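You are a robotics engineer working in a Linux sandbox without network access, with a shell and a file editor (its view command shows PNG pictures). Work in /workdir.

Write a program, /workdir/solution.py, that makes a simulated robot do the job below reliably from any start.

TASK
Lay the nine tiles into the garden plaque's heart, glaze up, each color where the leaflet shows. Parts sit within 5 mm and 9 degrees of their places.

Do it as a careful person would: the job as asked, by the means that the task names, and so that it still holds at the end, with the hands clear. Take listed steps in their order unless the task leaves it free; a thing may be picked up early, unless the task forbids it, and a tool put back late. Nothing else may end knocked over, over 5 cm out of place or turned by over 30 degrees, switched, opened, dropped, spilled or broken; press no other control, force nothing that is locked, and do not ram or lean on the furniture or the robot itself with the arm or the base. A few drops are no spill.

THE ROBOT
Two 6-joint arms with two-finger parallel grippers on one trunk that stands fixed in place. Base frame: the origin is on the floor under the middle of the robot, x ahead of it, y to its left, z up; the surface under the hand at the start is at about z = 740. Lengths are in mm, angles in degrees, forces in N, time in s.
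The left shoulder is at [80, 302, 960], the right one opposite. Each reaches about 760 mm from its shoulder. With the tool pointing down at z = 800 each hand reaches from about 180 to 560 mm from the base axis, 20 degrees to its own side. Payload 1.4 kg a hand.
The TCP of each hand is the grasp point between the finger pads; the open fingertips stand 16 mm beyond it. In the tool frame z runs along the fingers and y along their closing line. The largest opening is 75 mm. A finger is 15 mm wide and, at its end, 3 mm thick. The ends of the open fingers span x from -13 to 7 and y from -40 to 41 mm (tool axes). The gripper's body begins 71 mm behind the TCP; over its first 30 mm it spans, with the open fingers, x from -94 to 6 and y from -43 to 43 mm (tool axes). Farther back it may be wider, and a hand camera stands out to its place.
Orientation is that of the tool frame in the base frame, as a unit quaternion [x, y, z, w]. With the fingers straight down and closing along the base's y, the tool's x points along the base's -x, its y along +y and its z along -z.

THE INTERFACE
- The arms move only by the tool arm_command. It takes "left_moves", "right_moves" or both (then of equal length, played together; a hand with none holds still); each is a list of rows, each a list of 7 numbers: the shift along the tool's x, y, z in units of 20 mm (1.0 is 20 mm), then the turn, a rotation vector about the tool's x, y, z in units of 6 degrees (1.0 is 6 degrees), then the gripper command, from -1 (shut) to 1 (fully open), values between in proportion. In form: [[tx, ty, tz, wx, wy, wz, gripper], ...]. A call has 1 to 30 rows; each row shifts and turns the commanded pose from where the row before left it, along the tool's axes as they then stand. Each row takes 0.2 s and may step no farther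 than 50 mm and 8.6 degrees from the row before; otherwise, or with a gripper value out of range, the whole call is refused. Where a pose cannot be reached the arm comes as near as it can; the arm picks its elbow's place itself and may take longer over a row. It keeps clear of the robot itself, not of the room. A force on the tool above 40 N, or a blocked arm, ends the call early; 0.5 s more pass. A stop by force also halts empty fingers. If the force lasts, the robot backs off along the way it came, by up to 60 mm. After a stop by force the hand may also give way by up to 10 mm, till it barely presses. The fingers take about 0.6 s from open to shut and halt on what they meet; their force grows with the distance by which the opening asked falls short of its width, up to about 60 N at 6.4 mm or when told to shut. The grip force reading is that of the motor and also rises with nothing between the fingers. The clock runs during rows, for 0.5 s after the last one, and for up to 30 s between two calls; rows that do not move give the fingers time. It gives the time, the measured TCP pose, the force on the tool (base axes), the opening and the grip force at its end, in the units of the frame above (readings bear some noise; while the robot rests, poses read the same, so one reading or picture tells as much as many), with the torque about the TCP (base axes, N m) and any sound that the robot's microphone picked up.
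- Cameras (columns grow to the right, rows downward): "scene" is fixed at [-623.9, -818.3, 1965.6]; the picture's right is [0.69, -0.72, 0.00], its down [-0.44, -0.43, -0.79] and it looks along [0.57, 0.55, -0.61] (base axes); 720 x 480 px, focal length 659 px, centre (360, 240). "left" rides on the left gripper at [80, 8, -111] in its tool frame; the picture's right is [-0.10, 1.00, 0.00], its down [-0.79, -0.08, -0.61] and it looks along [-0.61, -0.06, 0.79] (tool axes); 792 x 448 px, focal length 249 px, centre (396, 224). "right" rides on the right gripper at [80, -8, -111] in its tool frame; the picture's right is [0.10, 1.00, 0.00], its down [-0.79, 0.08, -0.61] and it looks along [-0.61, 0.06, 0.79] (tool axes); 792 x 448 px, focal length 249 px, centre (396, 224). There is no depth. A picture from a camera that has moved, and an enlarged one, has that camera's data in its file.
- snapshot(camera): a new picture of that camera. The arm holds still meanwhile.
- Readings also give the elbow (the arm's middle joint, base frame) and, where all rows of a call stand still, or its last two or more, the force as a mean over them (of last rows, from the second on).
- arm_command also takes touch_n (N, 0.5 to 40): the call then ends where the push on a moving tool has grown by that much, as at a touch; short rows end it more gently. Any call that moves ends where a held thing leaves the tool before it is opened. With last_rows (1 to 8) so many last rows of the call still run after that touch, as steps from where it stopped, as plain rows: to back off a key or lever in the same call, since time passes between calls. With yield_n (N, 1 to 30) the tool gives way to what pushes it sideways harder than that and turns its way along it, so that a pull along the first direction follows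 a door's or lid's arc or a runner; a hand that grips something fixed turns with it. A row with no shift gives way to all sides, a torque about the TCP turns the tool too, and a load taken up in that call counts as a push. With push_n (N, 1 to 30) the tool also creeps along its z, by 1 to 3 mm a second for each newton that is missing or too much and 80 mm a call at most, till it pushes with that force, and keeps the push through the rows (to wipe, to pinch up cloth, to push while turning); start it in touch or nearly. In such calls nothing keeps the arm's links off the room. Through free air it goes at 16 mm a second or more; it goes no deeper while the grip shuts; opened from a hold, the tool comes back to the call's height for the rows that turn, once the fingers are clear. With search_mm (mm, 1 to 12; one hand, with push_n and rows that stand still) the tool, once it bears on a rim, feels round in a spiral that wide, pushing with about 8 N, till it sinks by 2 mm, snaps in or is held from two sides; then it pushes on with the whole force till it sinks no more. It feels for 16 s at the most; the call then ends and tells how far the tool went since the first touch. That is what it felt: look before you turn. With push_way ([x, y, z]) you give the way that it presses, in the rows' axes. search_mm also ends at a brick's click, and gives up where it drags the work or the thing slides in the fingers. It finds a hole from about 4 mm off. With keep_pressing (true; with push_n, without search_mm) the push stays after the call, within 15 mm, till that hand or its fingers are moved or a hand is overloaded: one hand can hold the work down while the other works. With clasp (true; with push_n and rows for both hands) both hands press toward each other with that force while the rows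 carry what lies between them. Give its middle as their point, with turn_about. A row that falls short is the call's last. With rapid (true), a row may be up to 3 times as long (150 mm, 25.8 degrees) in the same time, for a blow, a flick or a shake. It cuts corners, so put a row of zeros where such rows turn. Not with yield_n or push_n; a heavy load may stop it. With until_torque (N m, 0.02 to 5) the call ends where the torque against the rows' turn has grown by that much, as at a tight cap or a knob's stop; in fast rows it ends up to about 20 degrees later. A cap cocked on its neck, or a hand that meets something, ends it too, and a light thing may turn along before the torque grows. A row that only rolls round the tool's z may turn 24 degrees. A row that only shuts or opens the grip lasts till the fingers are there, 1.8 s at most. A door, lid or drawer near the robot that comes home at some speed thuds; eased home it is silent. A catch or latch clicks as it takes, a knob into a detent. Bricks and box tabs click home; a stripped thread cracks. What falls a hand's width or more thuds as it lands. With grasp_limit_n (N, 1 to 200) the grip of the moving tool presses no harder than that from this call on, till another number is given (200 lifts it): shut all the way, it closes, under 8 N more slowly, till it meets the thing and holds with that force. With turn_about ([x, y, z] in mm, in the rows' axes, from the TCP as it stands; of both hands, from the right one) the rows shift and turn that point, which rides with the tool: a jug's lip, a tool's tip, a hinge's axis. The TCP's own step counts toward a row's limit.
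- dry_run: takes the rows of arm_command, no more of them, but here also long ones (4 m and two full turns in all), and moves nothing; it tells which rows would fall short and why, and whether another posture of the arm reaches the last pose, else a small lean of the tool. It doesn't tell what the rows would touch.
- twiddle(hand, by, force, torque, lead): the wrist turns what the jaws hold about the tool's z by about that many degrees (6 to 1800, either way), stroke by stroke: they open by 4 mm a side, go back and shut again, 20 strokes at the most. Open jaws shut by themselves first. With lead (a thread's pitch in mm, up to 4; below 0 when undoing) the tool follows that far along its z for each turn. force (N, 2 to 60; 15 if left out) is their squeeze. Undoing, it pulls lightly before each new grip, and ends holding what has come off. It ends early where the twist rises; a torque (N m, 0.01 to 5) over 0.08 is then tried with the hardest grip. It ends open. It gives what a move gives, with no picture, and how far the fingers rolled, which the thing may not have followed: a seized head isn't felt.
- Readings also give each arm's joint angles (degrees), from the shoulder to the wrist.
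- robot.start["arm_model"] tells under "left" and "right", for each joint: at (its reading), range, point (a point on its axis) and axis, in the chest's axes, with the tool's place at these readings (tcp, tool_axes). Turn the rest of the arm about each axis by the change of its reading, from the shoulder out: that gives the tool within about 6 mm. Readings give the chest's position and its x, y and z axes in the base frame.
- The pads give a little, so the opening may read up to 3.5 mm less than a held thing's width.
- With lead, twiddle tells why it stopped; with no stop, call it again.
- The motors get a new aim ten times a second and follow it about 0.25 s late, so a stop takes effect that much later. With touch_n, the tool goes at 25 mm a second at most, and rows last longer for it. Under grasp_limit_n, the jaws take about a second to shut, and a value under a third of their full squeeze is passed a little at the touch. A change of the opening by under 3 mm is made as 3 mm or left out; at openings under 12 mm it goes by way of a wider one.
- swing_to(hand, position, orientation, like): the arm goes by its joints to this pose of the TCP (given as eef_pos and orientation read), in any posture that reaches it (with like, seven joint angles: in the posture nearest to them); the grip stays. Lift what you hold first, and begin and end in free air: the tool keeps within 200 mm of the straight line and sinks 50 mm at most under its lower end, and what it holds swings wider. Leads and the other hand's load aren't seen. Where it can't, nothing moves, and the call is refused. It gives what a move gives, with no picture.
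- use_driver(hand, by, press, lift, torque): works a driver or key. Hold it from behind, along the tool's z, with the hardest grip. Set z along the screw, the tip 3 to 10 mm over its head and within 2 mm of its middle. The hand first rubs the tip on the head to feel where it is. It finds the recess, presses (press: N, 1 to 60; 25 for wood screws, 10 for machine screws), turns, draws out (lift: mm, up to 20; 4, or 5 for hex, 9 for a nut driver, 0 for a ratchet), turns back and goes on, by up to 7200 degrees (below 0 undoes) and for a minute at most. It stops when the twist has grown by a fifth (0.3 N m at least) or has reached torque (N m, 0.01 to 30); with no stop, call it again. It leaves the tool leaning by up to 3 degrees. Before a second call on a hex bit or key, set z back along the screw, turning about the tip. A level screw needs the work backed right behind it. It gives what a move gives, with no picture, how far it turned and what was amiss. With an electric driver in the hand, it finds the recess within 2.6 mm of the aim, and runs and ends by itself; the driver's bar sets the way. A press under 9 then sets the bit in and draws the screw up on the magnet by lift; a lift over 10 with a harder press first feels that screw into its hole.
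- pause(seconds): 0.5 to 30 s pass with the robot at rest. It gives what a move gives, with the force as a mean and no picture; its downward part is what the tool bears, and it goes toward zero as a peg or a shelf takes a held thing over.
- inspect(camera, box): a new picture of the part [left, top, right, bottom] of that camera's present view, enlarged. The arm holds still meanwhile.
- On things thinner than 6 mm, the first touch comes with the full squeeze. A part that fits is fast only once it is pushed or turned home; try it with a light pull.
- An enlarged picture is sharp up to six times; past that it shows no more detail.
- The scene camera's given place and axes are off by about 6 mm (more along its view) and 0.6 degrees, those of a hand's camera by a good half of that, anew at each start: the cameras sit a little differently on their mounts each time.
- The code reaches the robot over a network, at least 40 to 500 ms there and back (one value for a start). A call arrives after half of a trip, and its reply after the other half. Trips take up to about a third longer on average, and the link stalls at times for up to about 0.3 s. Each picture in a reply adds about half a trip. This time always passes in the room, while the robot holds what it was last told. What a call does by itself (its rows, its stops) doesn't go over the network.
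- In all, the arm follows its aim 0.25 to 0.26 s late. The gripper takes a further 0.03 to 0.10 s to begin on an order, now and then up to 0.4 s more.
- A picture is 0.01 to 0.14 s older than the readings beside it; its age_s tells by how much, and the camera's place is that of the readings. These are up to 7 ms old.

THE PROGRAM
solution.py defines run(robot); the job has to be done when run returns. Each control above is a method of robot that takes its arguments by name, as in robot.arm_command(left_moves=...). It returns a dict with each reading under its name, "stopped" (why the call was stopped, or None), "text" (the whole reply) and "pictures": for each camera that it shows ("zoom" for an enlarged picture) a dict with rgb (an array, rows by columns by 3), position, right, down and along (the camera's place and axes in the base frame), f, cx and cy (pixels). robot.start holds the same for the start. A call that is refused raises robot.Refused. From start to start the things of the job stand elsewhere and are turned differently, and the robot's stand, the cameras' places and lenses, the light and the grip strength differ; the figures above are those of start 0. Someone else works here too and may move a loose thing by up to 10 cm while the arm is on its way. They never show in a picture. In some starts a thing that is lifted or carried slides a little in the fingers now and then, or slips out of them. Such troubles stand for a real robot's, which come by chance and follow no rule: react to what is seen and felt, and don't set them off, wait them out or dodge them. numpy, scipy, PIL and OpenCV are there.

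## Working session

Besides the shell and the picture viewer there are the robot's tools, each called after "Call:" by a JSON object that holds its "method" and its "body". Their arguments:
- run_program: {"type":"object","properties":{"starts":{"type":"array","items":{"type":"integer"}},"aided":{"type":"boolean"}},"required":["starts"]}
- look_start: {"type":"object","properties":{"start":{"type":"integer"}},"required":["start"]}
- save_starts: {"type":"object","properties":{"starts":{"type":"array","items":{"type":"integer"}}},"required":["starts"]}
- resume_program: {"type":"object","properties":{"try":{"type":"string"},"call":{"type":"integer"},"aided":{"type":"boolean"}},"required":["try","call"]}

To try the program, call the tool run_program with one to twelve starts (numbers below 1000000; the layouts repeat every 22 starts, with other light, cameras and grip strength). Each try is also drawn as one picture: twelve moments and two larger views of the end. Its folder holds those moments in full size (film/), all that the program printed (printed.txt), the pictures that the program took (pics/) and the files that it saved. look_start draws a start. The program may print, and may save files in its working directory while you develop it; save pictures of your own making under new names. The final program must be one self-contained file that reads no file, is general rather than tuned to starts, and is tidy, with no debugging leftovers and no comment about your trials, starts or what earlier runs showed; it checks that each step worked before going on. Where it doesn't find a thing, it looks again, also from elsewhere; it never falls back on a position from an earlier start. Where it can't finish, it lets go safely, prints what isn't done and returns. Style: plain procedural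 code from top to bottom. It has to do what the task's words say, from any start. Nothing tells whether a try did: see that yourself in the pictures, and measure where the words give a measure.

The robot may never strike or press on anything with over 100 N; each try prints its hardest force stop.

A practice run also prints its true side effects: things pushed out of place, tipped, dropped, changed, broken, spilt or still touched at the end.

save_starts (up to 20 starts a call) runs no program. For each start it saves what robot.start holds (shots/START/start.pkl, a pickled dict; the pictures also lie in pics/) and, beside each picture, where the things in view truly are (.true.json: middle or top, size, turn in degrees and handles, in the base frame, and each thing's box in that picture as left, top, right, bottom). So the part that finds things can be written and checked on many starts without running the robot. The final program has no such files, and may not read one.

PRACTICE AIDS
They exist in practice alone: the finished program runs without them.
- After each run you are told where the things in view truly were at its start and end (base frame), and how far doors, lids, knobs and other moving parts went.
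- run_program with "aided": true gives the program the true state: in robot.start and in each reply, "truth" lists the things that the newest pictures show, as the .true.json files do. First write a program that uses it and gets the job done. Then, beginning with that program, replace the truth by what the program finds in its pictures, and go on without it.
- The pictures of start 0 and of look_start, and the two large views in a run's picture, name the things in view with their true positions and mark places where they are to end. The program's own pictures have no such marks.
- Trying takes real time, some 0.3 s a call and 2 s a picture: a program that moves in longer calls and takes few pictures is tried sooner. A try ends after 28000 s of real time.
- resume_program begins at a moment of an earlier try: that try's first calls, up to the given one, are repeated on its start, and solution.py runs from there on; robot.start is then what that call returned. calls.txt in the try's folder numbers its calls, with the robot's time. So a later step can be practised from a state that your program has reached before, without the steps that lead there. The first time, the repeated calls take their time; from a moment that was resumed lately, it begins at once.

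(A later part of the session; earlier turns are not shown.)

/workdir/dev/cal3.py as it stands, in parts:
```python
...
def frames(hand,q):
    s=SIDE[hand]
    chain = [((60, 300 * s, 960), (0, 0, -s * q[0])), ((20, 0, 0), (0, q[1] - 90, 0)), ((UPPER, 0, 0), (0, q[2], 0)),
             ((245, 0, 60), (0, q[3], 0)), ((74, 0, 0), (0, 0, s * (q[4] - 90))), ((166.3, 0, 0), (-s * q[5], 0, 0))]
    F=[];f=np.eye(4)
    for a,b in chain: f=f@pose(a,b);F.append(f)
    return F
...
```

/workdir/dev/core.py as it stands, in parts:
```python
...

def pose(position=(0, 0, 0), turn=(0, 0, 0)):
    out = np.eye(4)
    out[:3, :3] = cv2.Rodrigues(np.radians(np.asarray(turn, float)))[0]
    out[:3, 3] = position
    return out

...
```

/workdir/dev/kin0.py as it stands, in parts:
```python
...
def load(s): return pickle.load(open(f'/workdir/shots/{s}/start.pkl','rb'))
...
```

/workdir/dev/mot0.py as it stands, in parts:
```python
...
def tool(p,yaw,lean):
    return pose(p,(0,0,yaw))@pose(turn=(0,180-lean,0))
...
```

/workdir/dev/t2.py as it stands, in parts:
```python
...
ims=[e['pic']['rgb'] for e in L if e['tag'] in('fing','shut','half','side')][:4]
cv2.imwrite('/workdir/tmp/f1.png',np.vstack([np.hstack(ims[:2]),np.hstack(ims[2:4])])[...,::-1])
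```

```bash
mkdir -p /workdir/src && cd /workdir/src && cat > a_core.py <<'E'
from types import SimpleNamespace as Record

import cv2
import numpy as np
from scipy.optimize import least_squares
from scipy.spatial import ConvexHull
from scipy.spatial.transform import Rotation

TABLE = 740.0
UP = np.array([0.0, 0.0, 1.0])


# ---------------------------------------------------------------- frames

def pose(position=(0, 0, 0), turn=(0, 0, 0)):
    frame = np.eye(4)
    frame[:3, :3] = cv2.Rodrigues(np.radians(np.asarray(turn, float)))[0]
    frame[:3, 3] = position
    return frame


def apply(frame, points):
    return points @ frame[:3, :3].T + frame[:3, 3]


def inverse(frame):
    return np.linalg.inv(frame)


def nudged(frame, step):
    """The frame shifted by step[:3] and turned about its own origin by step[3:], in base axes."""
    moved = pose(turn=step[3:]) @ frame
    moved[:3, 3] = frame[:3, 3] + step[:3]
    return moved


def shifted(frame, shift):
    return pose(shift) @ frame


def between(a, b):
    """The step that nudges frame a onto frame b."""
    turn = Rotation.from_matrix(b[:3, :3] @ a[:3, :3].T).as_rotvec(degrees=True)
    return np.r_[b[:3, 3] - a[:3, 3], turn]


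def direction(angle):
    return np.array([np.cos(np.radians(angle)), np.sin(np.radians(angle)), 0.0])


def bearing(vector):
    return np.degrees(np.arctan2(vector[1], vector[0]))


def tool_pose(position, heading, lean):
    """Fingers down, closing across the heading, their tips leaning out along it."""
    return pose(position, (0, 0, heading)) @ pose(turn=(0, 180 - lean, 0))


# ---------------------------------------------------------------- arm kinematics

SIDE = {"left": 1, "right": -1}
UPPER_ARM, FOREARM, CRANK = 264.0, np.hypot(245, 60), np.arctan2(60, 245)
JOINT_LOW = np.array([-148, -88, 34, -88, 2, -118])
JOINT_HIGH = np.array([173, 118, 175, 88, 178, 118])


def shoulder(hand):
    return np.array([60.0, 300.0 * SIDE[hand], 960.0])


def forward(hand, q):
    s = SIDE[hand]
    frame = pose(shoulder(hand), (0, 0, -s * q[0]))
    for position, turn in (((20, 0, 0), (0, q[1] - 90, 0)), ((UPPER_ARM, 0, 0), (0, q[2], 0)),
                           ((245, 0, 60), (0, q[3], 0)), ((74, 0, 0), (0, 0, s * (q[4] - 90))),
                           ((166.3, 0, 0), (-s * q[5], 0, 0)), ((0, 0, -44), (0, 90, 0))):
        frame = frame @ pose(position, turn)
    return frame


def backward(hand, tool):
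    """Joint angles for a tool pose; out of reach, those of the stretched arm."""
    s = SIDE[hand]
    x, y, z = tool[:3, :3].T
    wrist = tool[:3, 3] - 166.3 * z - 44 * x - shoulder(hand)
    heading = bearing(wrist)
    out, across = direction(heading), direction(heading + 90)
    pitch = np.arctan2(-z[2], z @ out)
    under = -np.sin(pitch) * out - np.cos(pitch) * UP
    reach, height = wrist @ out - 20 - 74 * np.cos(pitch), wrist[2] + 74 * np.sin(pitch)
    bend = np.arccos(np.clip((reach ** 2 + height ** 2 - UPPER_ARM ** 2 - FOREARM ** 2)
                             / (2 * UPPER_ARM * FOREARM), -1, 1))
    raised = np.arctan2(height, reach) + np.arctan2(FOREARM * np.sin(bend), UPPER_ARM + FOREARM * np.cos(bend))
    return np.r_[-s * heading, np.degrees([np.pi / 2 - raised, bend + CRANK, pitch + raised - bend - CRANK,
                                           np.pi / 2 + s * np.arcsin(np.clip(z @ across, -1, 1)),
                                           -s * np.arctan2(-under @ y, under @ x)])]


def nominal_mount(hand):
    s = SIDE[hand]
    along, right = (v / np.linalg.norm(v) for v in (np.array([-80, -8 * s, 104]), np.array([-0.1 * s, 1, 0])))
    frame = pose((80, 8 * s, -111))
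    frame[:3, :3] = np.c_[right, np.cross(along, right), along]
    return frame


def tool_at(arm, q):
    """Where the tool truly is at these joint readings, by the arm's calibration."""
    return shifted(forward(arm.hand, q + arm.zero), arm.stand)


def joints_at(arm, tool):
    return backward(arm.hand, shifted(tool, -arm.stand)) - arm.zero


def leeway(arm, tool):
    """Degrees left to the nearest joint limit; below zero the pose is out of reach."""
    q = joints_at(arm, tool)
    return min((q - JOINT_LOW).min(), (JOINT_HIGH - q).min(), q[2] + arm.zero[2] - JOINT_LOW[2])


# ---------------------------------------------------------------- shapes

UNIT, GROUT, THICK, BEVEL = 54.0, 1.0, 15.0, 0.3
RADIUS, RIM, FLOOR, TIP, PLAY = 120.0, 18.0, 12.0, 94.5, 0.35


def arc(centre, radius, start, end, step):
    angles = np.radians(np.linspace(start, end, round((end - start) / step) + 1))
    return np.asarray(centre) + radius * np.c_[np.cos(angles), np.sin(angles)]


def sector(centre, start, end):
    return np.vstack([[centre], arc(centre, 1, start, end, 7.5)])


# The leaflet's pattern in its order of laying, in tile units along the heart's straight sides from its tip.
PATTERN = {
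    "green": [(1, 0), (2, 0), (2, 1)],
    "blue": [(0, 0), (1, 0), (2, 1), (1, 1)],
    "teal": [(0, 0), (1, 1), (1, 2), (0, 2)],
    "white": [(1, 1), (2, 1), (2, 2), (1, 2)],
    "red": sector((1, 2), 90, 180),
    "pink": sector((1, 2), 0, 90),
    "purple": sector((2, 1), -90, -45),
    "yellow": sector((2, 1), -45, 0),
    "orange": sector((2, 1), 0, 90),
}


def normals_of(outline):
    along = np.roll(outline, -1, 0) - outline
    return np.c_[along[:, 1], -along[:, 0]] / np.linalg.norm(along, axis=1)[:, None]


def inset(outline, by):
    normal = normals_of(outline)
    before = np.roll(normal, 1, 0)
    return outline - by * (normal + before) / (1 + (normal * before).sum(1))[:, None]


def at_height(outline, z):
    return np.c_[outline, np.full(len(outline), z)]


def prism(outline, low, high):
    return np.vstack([at_height(outline, low), at_height(outline, high)])


def hull_planes(points):
    return np.unique(ConvexHull(points).equations.round(5), axis=0)


def edge_points(a, b, spacing, faces=(UP, UP), needed=0):
    """Rows along an edge: point, tangent, its two faces' normals, and how many of them must face the camera."""
    a, b = np.asarray(a, float), np.asarray(b, float)
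    length = np.linalg.norm(b - a)
    count = max(1, round(length / spacing))
    return [np.r_[a + (b - a) * (k + 0.5) / count, (b - a) / length, faces[0], faces[1], needed] for k in range(count)]


def wall_edges(outline, low, high, spacing, facing=1, bevel=0.0):
    """The edges of a prism, or with facing -1 those of a recess."""
    rows = []
    normals = facing * at_height(normals_of(outline), 0)
    inner = inset(outline, bevel)
    for a, b, corner, normal, before in zip(inner, np.roll(inner, -1, 0), outline, normals, np.roll(normals, 1, 0)):
        rows += edge_points((*a, high - bevel), (*b, high - bevel), spacing, (normal, UP), 1)
        rows += edge_points((*a, low + bevel), (*b, low + bevel), spacing, (normal, -facing * UP), 1 + (facing < 0))
        if facing > 0 and normal @ before < 0.9:
            rows += edge_points((*corner, low + 1), (*corner, high - 1), spacing, (normal, before), 1)
    return np.array(rows)


def make_tile(name):
    """A tile about its centre of mass; place is where it belongs in the plaque's frame."""
    outline = inset(UNIT * np.array(PATTERN[name], float), GROUT)
    moments = cv2.moments(outline.astype(np.float32))
    middle = np.array([moments["m10"], moments["m01"]]) / moments["m00"]
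    outline = outline - middle
    corners = prism(outline, -THICK / 2, THICK / 2)
    return Record(name=name, outline=outline, corners=corners, planes=hull_planes(corners), height=THICK / 2,
                  radius=(moments["m00"] / np.pi) ** 0.5, pose=None,
                  edges=wall_edges(outline, -THICK / 2, THICK / 2, 2.5, bevel=BEVEL),
                  place=pose((*(middle - TIP / 2 ** 0.5), FLOOR + THICK / 2)))


def make_plaque():
    lobe = arc((2, 1), 1, -90, 90, 5)
    heart = inset(UNIT * np.vstack([[(0, 0)], lobe, lobe[-2::-1, ::-1]]), -PLAY) - TIP / 2 ** 0.5
    disc = arc((0, 0), RADIUS, 0, 357, 3)
    return Record(name="plaque", outline=heart, corners=prism(disc[::4], 0, RIM), height=0.0, radius=RADIUS,
                  planes=hull_planes(prism(disc[::4], 0, FLOOR - 1)), pose=None,
                  edges=np.vstack([wall_edges(heart, FLOOR, RIM, 4, facing=-1), wall_edges(disc, 0, RIM, 6)]))


def make_fingers(width):
    """The fingers' outline as their own camera sees it, in the tool frame."""
    rows = []
    for s in (1, -1):
        y = width / 2
        for a, b in (((6.5, y + 2.65, 14), (6.5, y + 7, -10)), ((6.3, y + 0.6, 15.5), (6.3, y + 2, 15.5)),
                     ((4.5, y, 15.6), (-3, y, 15.6)), ((-5, y, 14.8), (-13, y, 6.8))):
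            rows += edge_points(np.multiply(a, (1, s, 1)), np.multiply(b, (1, s, 1)), abs(a[1] - b[1]) % 1 + 0.5)
    return Record(name="fingers", edges=np.array(rows), pose=np.eye(4))


def hand_hulls(width):
    """Convex pieces that enclose the fingers and the gripper's body, in the tool frame."""
    def ring(s, z, back, thick):
        return [(x, s * (width / 2 + y), z) for x in (back, 7.5) for y in (-0.7, thick)]

    hulls = [ring(s, 16.7, -5, 3.2) + ring(s, -12, -33, 8) for s in (1, -1)]
    hulls += [ring(s, -12, -33, 8) + ring(s, -66, -88, 34) + ring(s, -76, -94, 34) for s in (1, -1)]
    hulls.append([(x, y, z) for x in (-96, 8) for y in (-54, 54) for z in (-62, -125)])
    return [np.array(hull, float) for hull in hulls]


E
cat > b_vision.py <<'E'
# ---------------------------------------------------------------- seeing

HUES = {"red": 3, "orange": 20, "yellow": 46, "green": 135, "teal": 187, "blue": 222, "purple": 268, "pink": 335}
LEVEL = np.array([1, 1, 1e-3, 1e-3, 1e-3, 1])


def make_view(picture, camera, tool=None, width=None):
    """A picture with its camera; free marks the pixels that the hand does not cover."""
    view = Record(image=picture["rgb"].astype(np.float32), f=picture["f"], camera=camera, distances=None,
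                  centre=np.array([picture["cx"], picture["cy"]]) - 0.5)
    view.free = np.zeros(view.image.shape[:2], np.uint8)
    view.free[3:-3, 3:-3] = 1
    for hull in hand_hulls(width) if tool is not None else ():
        pixels = project(view, apply(tool, hull))[0]
        cv2.fillConvexPoly(view.free, cv2.convexHull(pixels.round().astype(np.int32)), 0)
    return view


def project(view, points):
    local = (points - view.camera[:3, 3]) @ view.camera[:3, :3]
    depth = np.maximum(local[:, 2], 1.0)
    return view.f * local[:, :2] / depth[:, None] + view.centre, depth


def at_level(view, pixel, z):
    ray = view.camera[:3, :3] @ np.r_[(pixel - view.centre) / view.f, 1]
    return view.camera[:3, 3] + ray * (z - view.camera[2, 3]) / ray[2]


def look_up(image, pixels):
    grid = pixels.clip(-9, 9999).astype(np.float32).reshape(len(pixels), -1, 2)
    return cv2.remap(image, grid, None, cv2.INTER_LINEAR).reshape(pixels.shape[:-1] + image.shape[2:])


def inside(outline, points):
    a, b = outline[None], np.roll(outline, -1, 0)[None]
    x, y = points[:, :1], points[:, 1:2]
    crosses = (a[..., 1] > y) != (b[..., 1] > y)
    at = a[..., 0] + (y - a[..., 1]) * (b[..., 0] - a[..., 0]) / np.where(crosses, b[..., 1] - a[..., 1], 1)
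    return (crosses & (x < at)).sum(1) % 2 == 1


def hidden(body, eye, points):
    """Which of the points the body hides from the eye."""
    back = inverse(body.pose)
    eye, points = apply(back, eye), apply(back, points)
    start = points @ body.planes[:, :3].T + body.planes[:, 3] - 0.3
    rate = (eye - points) @ body.planes[:, :3].T
    t = -start / np.where(np.abs(rate) < 1e-9, 1e-9, rate)
    covered = np.where(rate < 0, t, 0).max(1).clip(0) < np.where(rate >= 0, t, 1).min(1).clip(None, 1)
    if body.name == "plaque":
        low = points[:, 2] < RIM - 1
        rim = points[low] + (eye - points[low]) * ((RIM - points[low, 2]) / (eye[2] - points[low, 2]))[:, None]
        covered[low] = (np.hypot(*rim[:, :2].T) < RADIUS - 1) & ~inside(body.outline, rim)
    return covered


def facing_edges(view, body, frame):
    ray = apply(inverse(frame), view.camera[:3, 3]) - body.edges[:, :3]
    ray /= np.linalg.norm(ray, axis=1)[:, None]
    seen = sum((ray * body.edges[:, k:k + 3]).sum(1) > 0.03 for k in (6, 9))
    return body.edges[seen >= body.edges[:, 12]]


def visible_edges(view, body, others):
    rows = facing_edges(view, body, body.pose)
    points = apply(body.pose, rows[:, :3])
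    pixels, depth = project(view, points)
    keep = (depth > 20) & (look_up(view.free, pixels) > 0)
    for other in others:
        if other.pose is not None and (other is not body or body.name == "plaque") and keep.any():
            keep[keep] = ~hidden(other, view.camera[:3, 3], points[keep])
    return rows[keep]


def edge_geometry(view, frame, rows):
    """Edge points in space and in the picture, their normals there, and pixels along these per mm of shift."""
    points = apply(frame, rows[:, :3])
    pixels, depth = project(view, points)
    along = project(view, points + 0.5 * rows[:, 3:6] @ frame[:3, :3].T)[0] - pixels
    normal = along[:, ::-1] * (1, -1) / (np.linalg.norm(along, axis=1)[:, None] + 1e-9)
    slope = np.c_[normal * view.f, -(normal * (pixels - view.centre)).sum(1)] / depth[:, None]
    return points, pixels, normal, slope @ view.camera[:3, :3].T


def find_edges(view, pixels, normal, window):
    """Offset along each normal to the likeliest colour step, and how clear that step is."""
    offsets = np.arange(-np.ceil(window) - 5, np.ceil(window) + 6)
    line = pixels[:, None] + normal[:, None] * offsets[None, :, None]
    along = normal[:, None, ::-1] * (-1, 1)
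    profile = sum(look_up(view.image, line + k * along) for k in range(-2, 3)) / 5
    rise = np.linalg.norm(profile[:, 2:] - profile[:, :-2], axis=2) / 2
    rise = rise[:, 3:-3] - 0.8 * np.minimum(rise[:, :-6], rise[:, 6:])
    before, peak, after, offsets = rise[:, :-2], rise[:, 1:-1], rise[:, 2:], offsets[5:-5]
    merit = ((peak >= before) & (peak > after) & (peak > 1.5)) * peak / (np.abs(peak) + 6)
    merit *= np.exp(-2 * (offsets / window) ** 2)
    row, best = np.arange(len(pixels)), merit.argmax(1)
    a, b, c = before[row, best], peak[row, best], after[row, best]
    fine = np.clip(0.5 * (a - c) / np.minimum(a - 2 * b + c, -1e-6), -0.5, 0.5)
    return offsets[best] + fine, (merit[row, best] > 0) * b / (np.abs(b) + 3)


def fit(view, bodies, spreads, camera_spread, others, windows):
    """Move the camera and the bodies onto the picture's edges; spreads say how far each may be off (mm, degrees)."""
    start = [view.camera] + [body.pose for body in bodies]
    prior = 1 / np.concatenate([camera_spread, *spreads]) ** 2
    for window in windows:
        matches = []
        for k, body in enumerate(bodies):
            rows = visible_edges(view, body, others)
            if len(rows):
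                _, pixels, normal, _ = edge_geometry(view, body.pose, rows)
                offset, weight = find_edges(view, pixels, normal, window)
                matches.append((k, rows, pixels + offset[:, None] * normal, weight))
        scale = max(0.6, window / 4)
        for _ in range(3):
            now = [view.camera] + [body.pose for body in bodies]
            stiffness = np.diag(prior)
            pull = prior * np.concatenate([between(a, b) for a, b in zip(now, start)])
            for k, rows, found, weight in matches:
                points, pixels, normal, slope = edge_geometry(view, bodies[k].pose, rows)
                miss = ((found - pixels) * normal).sum(1)
                weight = weight / (1 + (miss / scale) ** 2) ** 2 / (4 * scale ** 2)
                levers = [np.c_[slope, np.radians(np.cross(points - frame[:3, 3], slope))]
                          for frame in (view.camera, bodies[k].pose)]
                jacobian, columns = np.c_[-levers[0], levers[1]], np.r_[0:6, 6 * k + 6:6 * k + 12]
                stiffness[np.ix_(columns, columns)] += (jacobian.T * weight) @ jacobian
                pull[columns] += jacobian.T @ (weight * miss)
            steps = np.linalg.solve(stiffness, pull).reshape(-1, 6)
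            view.camera = nudged(view.camera, steps[0])
            for body, step in zip(bodies, steps[1:]):
                body.pose = nudged(body.pose, step)


def support(view, body, others):
    """The share of the body's visible edges that the picture bears out; less where few are visible."""
    rows = visible_edges(view, body, others)
    if len(rows) == 0:
        return 0.0
    _, pixels, normal, slope = edge_geometry(view, body.pose, rows)
    offset, weight = find_edges(view, pixels, normal, 3)
    good = (np.abs(offset) < np.maximum(1.0, 0.4 * np.linalg.norm(slope, axis=1))) & (weight > 0.3)
    return good.sum() / max(len(rows), 0.2 * len(body.edges))


def edge_distances(view):
    """For each of twelve directions, every pixel's distance to an edge that faces that way."""
    if view.distances is None:
        smooth = cv2.GaussianBlur(view.image, (0, 0), 0.9)
        gx, gy = cv2.Sobel(smooth, -1, 1, 0), cv2.Sobel(smooth, -1, 0, 1)
        strongest = np.argmax(gx ** 2 + gy ** 2, axis=2)[..., None]
        gx, gy = (np.take_along_axis(g, strongest, 2)[..., 0] for g in (gx, gy))
        edges = cv2.Canny(gx.astype(np.int16), gy.astype(np.int16), 14, 30, L2gradient=True) > 0
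        angle = np.degrees(np.arctan2(gy, gx))
        view.distances = [cv2.distanceTransform(np.uint8(~edges | (np.abs((angle - a + 90) % 180 - 90) > 18)),
                                                cv2.DIST_L2, 3) for a in range(0, 180, 15)]
    return view.distances


def slide(view, body, frames, reach, slack):
    """Slide the body's outline in each frame over the picture; gives (score, pixel of its origin, frame), best first."""
    middle = project(view, frames[0][None, :3, 3])[0][0]
    corner = middle.round().astype(int)
    span = int(np.abs(project(view, apply(frames[0], body.edges[:, :3]))[0] - middle).max().clip(0, 300) * 1.5)
    half = span + reach
    cut = np.array([[1.0, 0, half - corner[0]], [0, 1, half - corner[1]]])
    maps = [cv2.warpAffine(np.where(view.free, np.exp(-(d / slack) ** 2), np.float32(0.3)), cut, (2 * half + 1,) * 2,
                           flags=cv2.INTER_NEAREST, borderValue=0.3) for d in edge_distances(view)]
    found = []
    for frame in frames:
        rows = facing_edges(view, body, frame)
        _, pixels, normal, _ = edge_geometry(view, frame, rows[::1 + len(rows) // 90])
        ways = np.round(bearing(normal.T) / 15).astype(int) % 12
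        places = (pixels - corner + span).round().clip(0, 2 * span).astype(int)
        score = sum(maps[way][y:y + 2 * reach + 1, x:x + 2 * reach + 1] for way, (x, y) in zip(ways, places))
        _, best, _, where = cv2.minMaxLoc(score)
        found.append((best / len(ways), project(view, frame[None, :3, 3])[0][0] + where - reach, frame))
    return sorted(found, key=lambda item: -item[0])


E
cat > /workdir/dev/load.py <<'E'
import glob,pickle,json,time,sys,os
for _f in sorted(glob.glob('/workdir/src/[a-w]_*.py')): exec(compile(open(_f).read(),_f,'exec'),globals())
np.set_printoptions(precision=2,suppress=True,linewidth=190)
def camera_of(p):
    out = np.eye(4)
    out[:3] = np.c_[p["right"], p["down"], p["along"], p["position"]]
    out[:3, :3] = Rotation.from_matrix(out[:3, :3]).as_matrix()
    return out
def draw(view, bodies, name=None, scale=2, others=None):
    im = cv2.resize(view.image.astype(np.uint8), None, fx=scale, fy=scale, interpolation=cv2.INTER_CUBIC)
    bodies=[b for b in bodies if b.pose is not None]
    for body in bodies:
        rows = visible_edges(view, body, [b for b in (others or bodies) if b.name!='fingers'])
        if not len(rows): continue
        _, pixels, normal, _ = edge_geometry(view, body.pose, rows)
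        offset, weight = find_edges(view, pixels, normal, 3)
        for u, o, w in zip(pixels, offset, weight):
            cv2.circle(im, tuple(((u + .5) * scale).astype(int)), 1, (0, 255, 0) if abs(o) < 1.2 and w > .3 else (255, 0, 0), -1)
    if name: save(im,name)
    return im
def save(im,name): cv2.imwrite('/workdir/tmp/' + name + '.png', np.ascontiguousarray(im[..., ::-1]))
def sheet(ims,cols,name):
    ims=list(ims);ims+=[ims[0]*0]*(-len(ims)%cols)
    save(np.vstack([np.hstack(ims[i:i+cols]) for i in range(0,len(ims),cols)]),name)
def truth(s):
    T={}
    for c in('scene','left','right'):
        for t in json.load(open(f'/workdir/shots/{s%22}/pics/000_{c}.true.json'))['things']: T[t['name'].split()[0] if 'tile' in t['name'] else t['name']]=t
    return T
E
cd /workdir/dev && cat > t5.py <<'E'
exec(open('load.py').read())
def sight(p,h,width=75):
    F=make_fingers(width);best=None
    for depth in(-6,-3,0,3,6):
        view=make_view(p,nudged(nominal_mount(h),np.r_[nominal_mount(h)[:3,2]*depth,0,0,0]))
        if best: view.distances=best[1].distances
        sc,pix,fr=slide(view,F,[np.eye(4)],int(view.f*.06),view.f*.004)[0]
        if not best or sc>best[0]: best=sc,view,pix
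    sc,view,pix=best
    u,d=project(view,np.zeros((1,3)))
    view.camera=shifted(view.camera,view.camera[:3,:2]@(u[0]-pix)*d[0]/view.f)
    fit(view,[F],[np.full(6,1e-3)],np.r_[3,3,3,.3,.3,.3],[],(6,4,3,2))
    return view,F,sc,support(view,F,[])
ims=[]
for s in(1,8,14):
    L=pickle.load(open(f'/workdir/runs/006_start{s}/log.pkl','rb'))
    for e in L[:2]:
        t=time.time();v,F,sc,su=sight(e['pic'],e['cam']);print(s,e['cam'],between(nominal_mount(e['cam']),v.camera),round(sc,2),round(su,2),round(time.time()-t,2))
        ims.append(draw(v,[F],scale=1))
sheet(ims,2,'f1')
E
python3 t5.py
```

```text
1 left [ 2.44  0.56 -1.13  0.07 -0.13  0.03] 0.96 0.99 0.53
1 right [-0.06  1.53  4.64  0.28 -0.18 -0.12] 0.88 0.99 0.42
8 left [ 0.67  1.42  1.86 -0.39 -0.    0.16] 0.9 0.99 0.56
8 right [ 2.96  2.33 -2.   -0.02 -0.15 -0.05] 0.94 0.99 0.57
14 left [-1.97  3.54  4.91 -0.19 -0.06  0.07] 0.72 0.99 0.48
14 right [-1.08  5.63 -2.84  0.16 -0.12  0.  ] 0.77 0.99 0.51
```

View /workdir/tmp/f1.png

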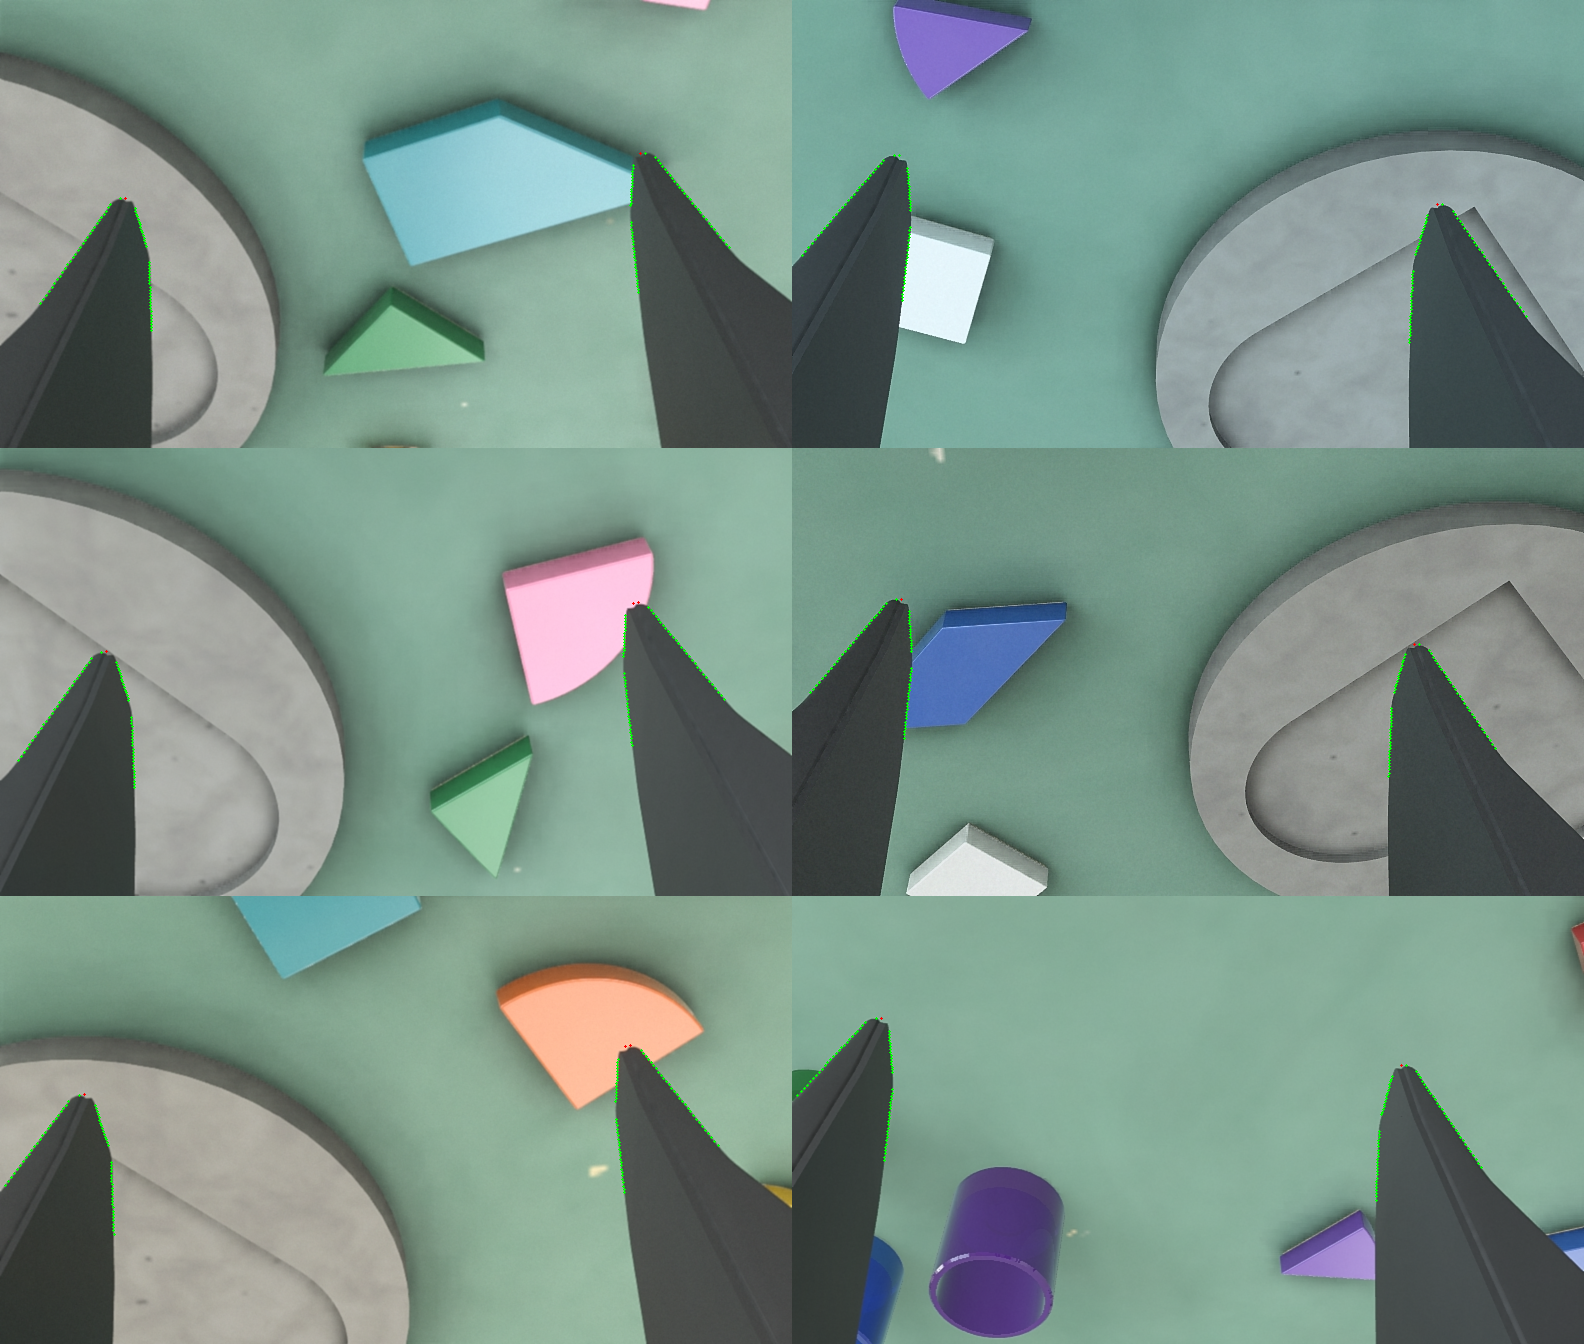

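```bash
cd /workdir/src && python3 - <<'E'
s=open('a_core.py').read()
old=s[s.index("def make_fingers"):s.index("def hand_hulls")]
new='''def make_fingers(width):
    """The fingers' outline as their own camera sees it, in the tool frame."""
    y = width / 2
    lines = np.array([[(6.5, y + 2.65, 14), (6.5, y + 7, -10)], [(4.5, y, 15.6), (-3, y, 15.6)],
                      [(-5, y, 14.8), (-13, y, 6.8)]])
    rows = [row for s in (1, -1) for a, b in lines * (1, s, 1) for row in edge_points(a, b, 0.7)]
    return Record(name="fingers", edges=np.array(rows), pose=np.eye(4))


'''
open('a_core.py','w').write(s.replace(old,new))
E
cat > c_find.py <<'E'
def likeness(colours, name):
    """How well RGB colours suit the named thing, from 0 to 1."""
    hue, saturation, value = np.moveaxis(cv2.cvtColor(colours / np.float32(255), cv2.COLOR_RGB2HSV), -1, 0)
    if name == "plaque":
        return np.clip((0.2 - saturation) / 0.08, 0, 1) * (value > 0.3) * (value < 0.85)
    if name == "white":
        return np.clip((0.2 - saturation) / 0.08, 0, 1) * np.clip((value - 0.6) / 0.2, 0, 1)
    middle, width, palest = HUES[name]
    off = np.abs((hue - middle + 180) % 360 - 180)
    return np.clip(2 - 2 * off / width, 0, 1) * np.clip((saturation - palest) / 0.1, 0, 1) * (value > 0.2)


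def likely_spots(view, body, count):
    """Places on the table where a patch of the body's colour and size stands out."""
    x, y = np.meshgrid(np.arange(150, 870, 3.0), np.arange(-720, 720, 3.0))
    points = np.stack([x, y, np.full(x.shape, TABLE + THICK - 3)], -1)
    pixels, depth = project(view, points.reshape(-1, 3))
    pixels = pixels.reshape(*x.shape, 2)
    seen = (look_up(view.free, pixels) > 0) & (depth.reshape(x.shape) > 20)
    patch = np.float32(likeness(look_up(view.image, pixels), body.name) * seen)
    inner, outer = (cv2.GaussianBlur(patch, (0, 0), body.radius * k / 3) for k in (0.5, 1.3))
    merit = inner - outer
    spots = []
    for _ in range(count):
        _, best, _, (column, row) = cv2.minMaxLoc(merit)
        if best > 0.04:
            spots.append(points[row, column])
        cv2.circle(merit, (column, row), int(body.radius / 2), 0, -1)
    return spots


def colour_match(view, tile):
    """How much of the tile's silhouette has its colour."""
    corners = project(view, apply(tile.pose, tile.corners))[0].clip(-2000, 3000)
    mask = cv2.fillConvexPoly(np.zeros_like(view.free), cv2.convexHull(corners.round().astype(np.int32)), 1)
    colours = view.image[mask & view.free > 0]
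    return likeness(colours[None], tile.name).mean() if len(colours) else 0.0


def search(view, body, spot, level, reach):
    """Poses of the body lying flat on a level near the spot, at any turn, best first."""
    spot = np.array([spot[0], spot[1], level + body.height])
    scale = view.f / project(view, spot[None])[1][0]
    frames = [pose(spot, (0, 0, turn)) for turn in range(0, 360, 6)]
    found = slide(view, body, frames, int(min(reach * scale, 90)) + 2, max(1.5, 0.06 * body.radius * scale))
    return [shifted(frame, at_level(view, pixel, spot[2]) - spot) for _, pixel, frame in found]


def find_plaque(view, plaque):
    """Search a view whose camera may be far off; leaves plaque and camera at the best fit and gives its support."""
    given, best = view.camera, (0.0, view.camera, plaque.pose)
    for frame in [frame for spot in likely_spots(view, plaque, 2) for frame in search(view, plaque, spot, TABLE, 50)[:4]]:
        view.camera, plaque.pose = given, frame
        fit(view, [plaque], [40 * LEVEL], [10, 10, 10, 3, 3, 3], [plaque], (16, 12, 8, 5, 3, 2))
        best = max(best, (support(view, plaque, [plaque]), view.camera, plaque.pose), key=lambda item: item[0])
    score, view.camera, plaque.pose = best
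    return score


E
sed -i 's/^HUES = .*/# Hue, its tolerance, and the least saturation of each glaze.\nHUES = {"red": (3, 16, 0.2), "orange": (21, 16, 0.2), "yellow": (47, 18, 0.15), "green": (135, 30, 0.35),\n        "teal": (189, 20, 0.2), "blue": (222, 24, 0.2), "purple": (265, 28, 0.15), "pink": (333, 26, 0.08)}/' b_vision.py
cd /workdir/dev && cat > t6.py <<'E'
exec(open('load.py').read())
P=make_plaque();ims=[]
for s in range(22):
    st=pickle.load(open(f'/workdir/shots/{s}/start.pkl','rb'))
    for h in SIDE:
        p=st['pictures'][h];cam=camera_of(p)
        v=make_view(p,cam,cam@inverse(nominal_mount(h)),75);t=time.time()
        P.pose=None
        sc=find_plaque(v,P)
        print(s,h,round(sc,2),P.pose[:3,3] if P.pose is not None else None,round(bearing(P.pose[:3,0])) if P.pose is not None else None,round(time.time()-t,1),end=' | ')
        ims.append(cv2.resize(draw(v,[P],scale=1),None,fx=.5,fy=.5,interpolation=cv2.INTER_AREA))
    print()
sheet(ims[:16],4,'f1')
for s in(1,8,14):
    L=pickle.load(open(f'/workdir/runs/006_start{s}/log.pkl','rb'))
    for e in L:
        if e['tag'] in('cal','survey'):
            p=e['pic'];cam=camera_of(p);v=make_view(p,cam,cam@inverse(nominal_mount(e['cam'])),75);P.pose=None
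            sc=find_plaque(v,P);print('%.2f/%d'%(sc,bearing(P.pose[:3,0]) if P.pose is not None else 0),end=' ')
    print()
E
python3 t6.py
```

```text
0 left 0.96 [528.64 102.88 740.  ] -43 1.1 | 0 right 0.95 [516.18 105.13 740.  ] -44 1.3 | 
1 left 0.91 [518.73  -1.01 740.  ] -45 1.2 | 1 right 0.94 [517.74  -4.74 740.  ] -48 1.1 | 
2 left 0.95 [ 486.55 -106.64  740.  ] -47 1.1 | 2 right 0.93 [ 519.54 -102.43  740.  ] -43 1.1 | 
3 left 0.88 [549.08 -71.19 740.  ] -47 1.1 | 3 right 0.65 [582.57 -61.24 740.  ] 52 1.3 | 
4 left 0.95 [556.48 -60.34 740.  ] -47 1.2 | 4 right 0.87 [577.48 -59.8  740.  ] -47 1.1 | 
5 left 0.83 [525.12  71.27 740.  ] -42 1.1 | 5 right 0.95 [521.43  45.9  740.  ] -46 1.2 | 
6 left 0.92 [515.64 100.65 740.  ] -45 1.2 | 6 right 0.93 [523.9   90.21 740.  ] -46 1.2 | 
7 left 0.93 [511.99 -95.59 740.  ] -45 1.0 | 7 right 0.93 [ 519.15 -103.51  740.  ] -45 1.0 | 
8 left 0.93 [503.59  35.52 740.  ] -49 1.0 | 8 right 0.59 [860.17 541.56 740.  ] -71 0.9 | 
9 left 0.94 [ 478.84 -107.62  740.  ] -48 1.0 | 9 right 0.91 [511.53 -99.35 740.  ] -46 0.9 | 
10 left 0.63 [ 579.42 -128.96  740.  ] -42 1.0 | 10 right 0.93 [ 517.65 -107.82  740.  ] -48 1.0 | 
11 left 0.95 [528.18 109.86 740.  ] -43 0.9 | 11 right 0.95 [513.61 102.94 740.  ] -45 1.0 | 
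12 left 0.96 [520.33  -3.01 740.  ] -45 1.0 | 12 right 0.87 [539.6   4.1 740. ] -47 1.0 | 
13 left 0.95 [531.14 -86.57 740.  ] -43 0.9 | 13 right 0.95 [509.15 -94.29 740.  ] -42 1.0 | 
14 left 0.48 [540.71 -18.63 740.  ] 65 1.0 | 14 right 0.9 [498.54   4.1  740.  ] -43 1.0 | 
15 left 0.91 [548.86  24.31 740.  ] -40 1.0 | 15 right 0.95 [516.9    5.38 740.  ] -44 1.0 | 
16 left 0.94 [526.63 -95.86 740.  ] -42 0.9 | 16 right 0.88 [ 519.41 -108.21  740.  ] -47 1.0 | 
17 left 0.95 [522.96 -40.57 740.  ] -44 1.1 | 17 right 0.92 [522.03 -57.75 740.  ] -47 1.0 | 
18 left 0.51 [507.87 -41.87 740.  ] 87 1.0 | 18 right 0.93 [515.04 -97.38 740.  ] -45 1.0 | 
19 left 0.94 [ 486.98 -112.07  740.  ] -48 1.0 | 19 right 0.92 [510.96 -84.93 740.  ] -41 1.0 | 
20 left 0.95 [520.82 -96.3  740.  ] -45 1.0 | 20 right 0.92 [514.79 -91.82 740.  ] -42 1.0 | 
21 left 0.9 [544.72  19.7  740.  ] -42 1.1 | 21 right 0.88 [469.7   23.62 740.  ] -39 1.0 | 
0.97/-45 0.97/-44 0.96/-44 0.96/-44 0.95/-44 0.96/-44 0.92/-44 0.93/-44 0.91/-44 0.97/-45 0.93/-44 0.88/-45 0.36/-37 0.96/-44 0.87/-44 0.97/-46 0.97/-47 0.98/-47 0.98/-47 0.73/-47 0.49/-39 0.91/-47 0.93/-47 0.94/-47 0.93/-47 0.94/-47 0.83/-47 0.73/-47 0.66/-48 0.97/-47 
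0.96/-49 0.95/-49 0.97/-49 0.95/-49 0.97/-49 0.94/-49 0.78/-49 0.97/-49 0.86/-49 0.89/-49 0.85/-49 0.84/-49 0.90/-49 0.91/-49 0.80/-49 0.75/-43 0.67/-33 0.51/-135 0.53/-46 0.50/-38 0.90/-43 0.64/-48 0.42/-56 0.41/-83 0.48/-132 0.51/-156 0.50/-40 0.49/-42 0.52/-125 0.94/-42 
0.51/-47 0.66/-46 0.51/-45 0.50/-29 0.94/-45 0.68/-44 0.67/-45 0.48/-44 0.35/-45 0.39/-46 0.50/-46 0.86/-45 0.40/-45 0.51/-47 0.94/-45 0.96/-43 0.62/-41 0.53/-41 0.97/-43 0.92/-43 0.95/-43 0.92/-43 0.93/-43 0.92/-43 0.92/-43 0.92/-43 0.89/-43 0.79/-43 0.67/-44 0.96/-43 
```

```bash
cd /workdir/src && python3 - <<'E'
s=open('c_find.py').read()
old=s[s.index("def find_plaque"):]
new='''def find_plaque(view, plaque):
    """Search a view whose camera may be far off; leaves plaque and camera at the best fit and gives its support."""
    given, best = view.camera, (0.0, view.camera, plaque.pose)
    for tilt in ((0, 0), (3, 0), (-3, 0), (0, 3), (0, -3), (4, 4), (-4, -4), (4, -4), (-4, 4)):
        view.camera = tilted = nudged(given, np.r_[0, 0, 0, tilt, 0])
        for frame in [frame for spot in likely_spots(view, plaque, 2)
                      for frame in search(view, plaque, spot, TABLE, 50)[:2]]:
            view.camera, plaque.pose = tilted, frame
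            fit(view, [plaque], [40 * LEVEL], [10, 10, 10, 3, 3, 3], [plaque], (20, 16, 12, 8, 5, 3, 2))
            best = max(best, (support(view, plaque, [plaque]), view.camera, plaque.pose), key=lambda item: item[0])
        if best[0] > 0.85:
            break
    score, view.camera, plaque.pose = best
    return score


'''
open('c_find.py','w').write(s.replace(old,new))
E
cd ../dev && python3 t6.py | cut -c1-330 | awk 'NR>22 || /0\.[0-7][0-9]? \[/'
```

```text
3 left 0.88 [549.06 -71.18 740.  ] -47 0.6 | 3 right 0.65 [ 130.02 -380.68  740.  ] 88 4.8 | 
0.97/-45 0.97/-44 0.96/-44 0.96/-44 0.95/-44 0.96/-44 0.92/-44 0.93/-44 0.91/-44 0.97/-45 0.93/-44 0.88/-45 0.94/-45 0.96/-44 0.87/-44 0.97/-47 0.97/-47 0.98/-47 0.98/-47 0.96/-47 0.94/-47 0.91/-47 0.93/-47 0.94/-47 0.93/-47 0.94/-47 0.84/-47 0.74/-47 0.98/-46 0.97/-47 
0.96/-49 0.95/-49 0.97/-49 0.95/-49 0.97/-49 0.94/-49 0.78/-49 0.97/-49 0.86/-49 0.89/-49 0.85/-49 0.84/-49 0.89/-49 0.91/-49 0.83/-49 0.85/-42 0.98/-43 0.98/-42 0.97/-42 0.97/-43 0.89/-43 0.98/-43 0.96/-43 0.90/-43 0.91/-43 0.97/-43 0.99/-43 0.92/-43 0.96/-43 0.94/-42 
0.95/-45 0.95/-45 0.96/-45 0.97/-45 0.94/-45 0.93/-45 0.89/-45 0.95/-45 0.93/-45 0.54/-46 0.92/-45 0.86/-45 0.92/-45 0.95/-45 0.94/-45 0.96/-43 0.94/-43 0.95/-43 0.97/-43 0.92/-43 0.95/-43 0.92/-43 0.93/-43 0.92/-43 0.92/-43 0.92/-43 0.89/-43 0.79/-43 0.98/-43 0.96/-43 
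```

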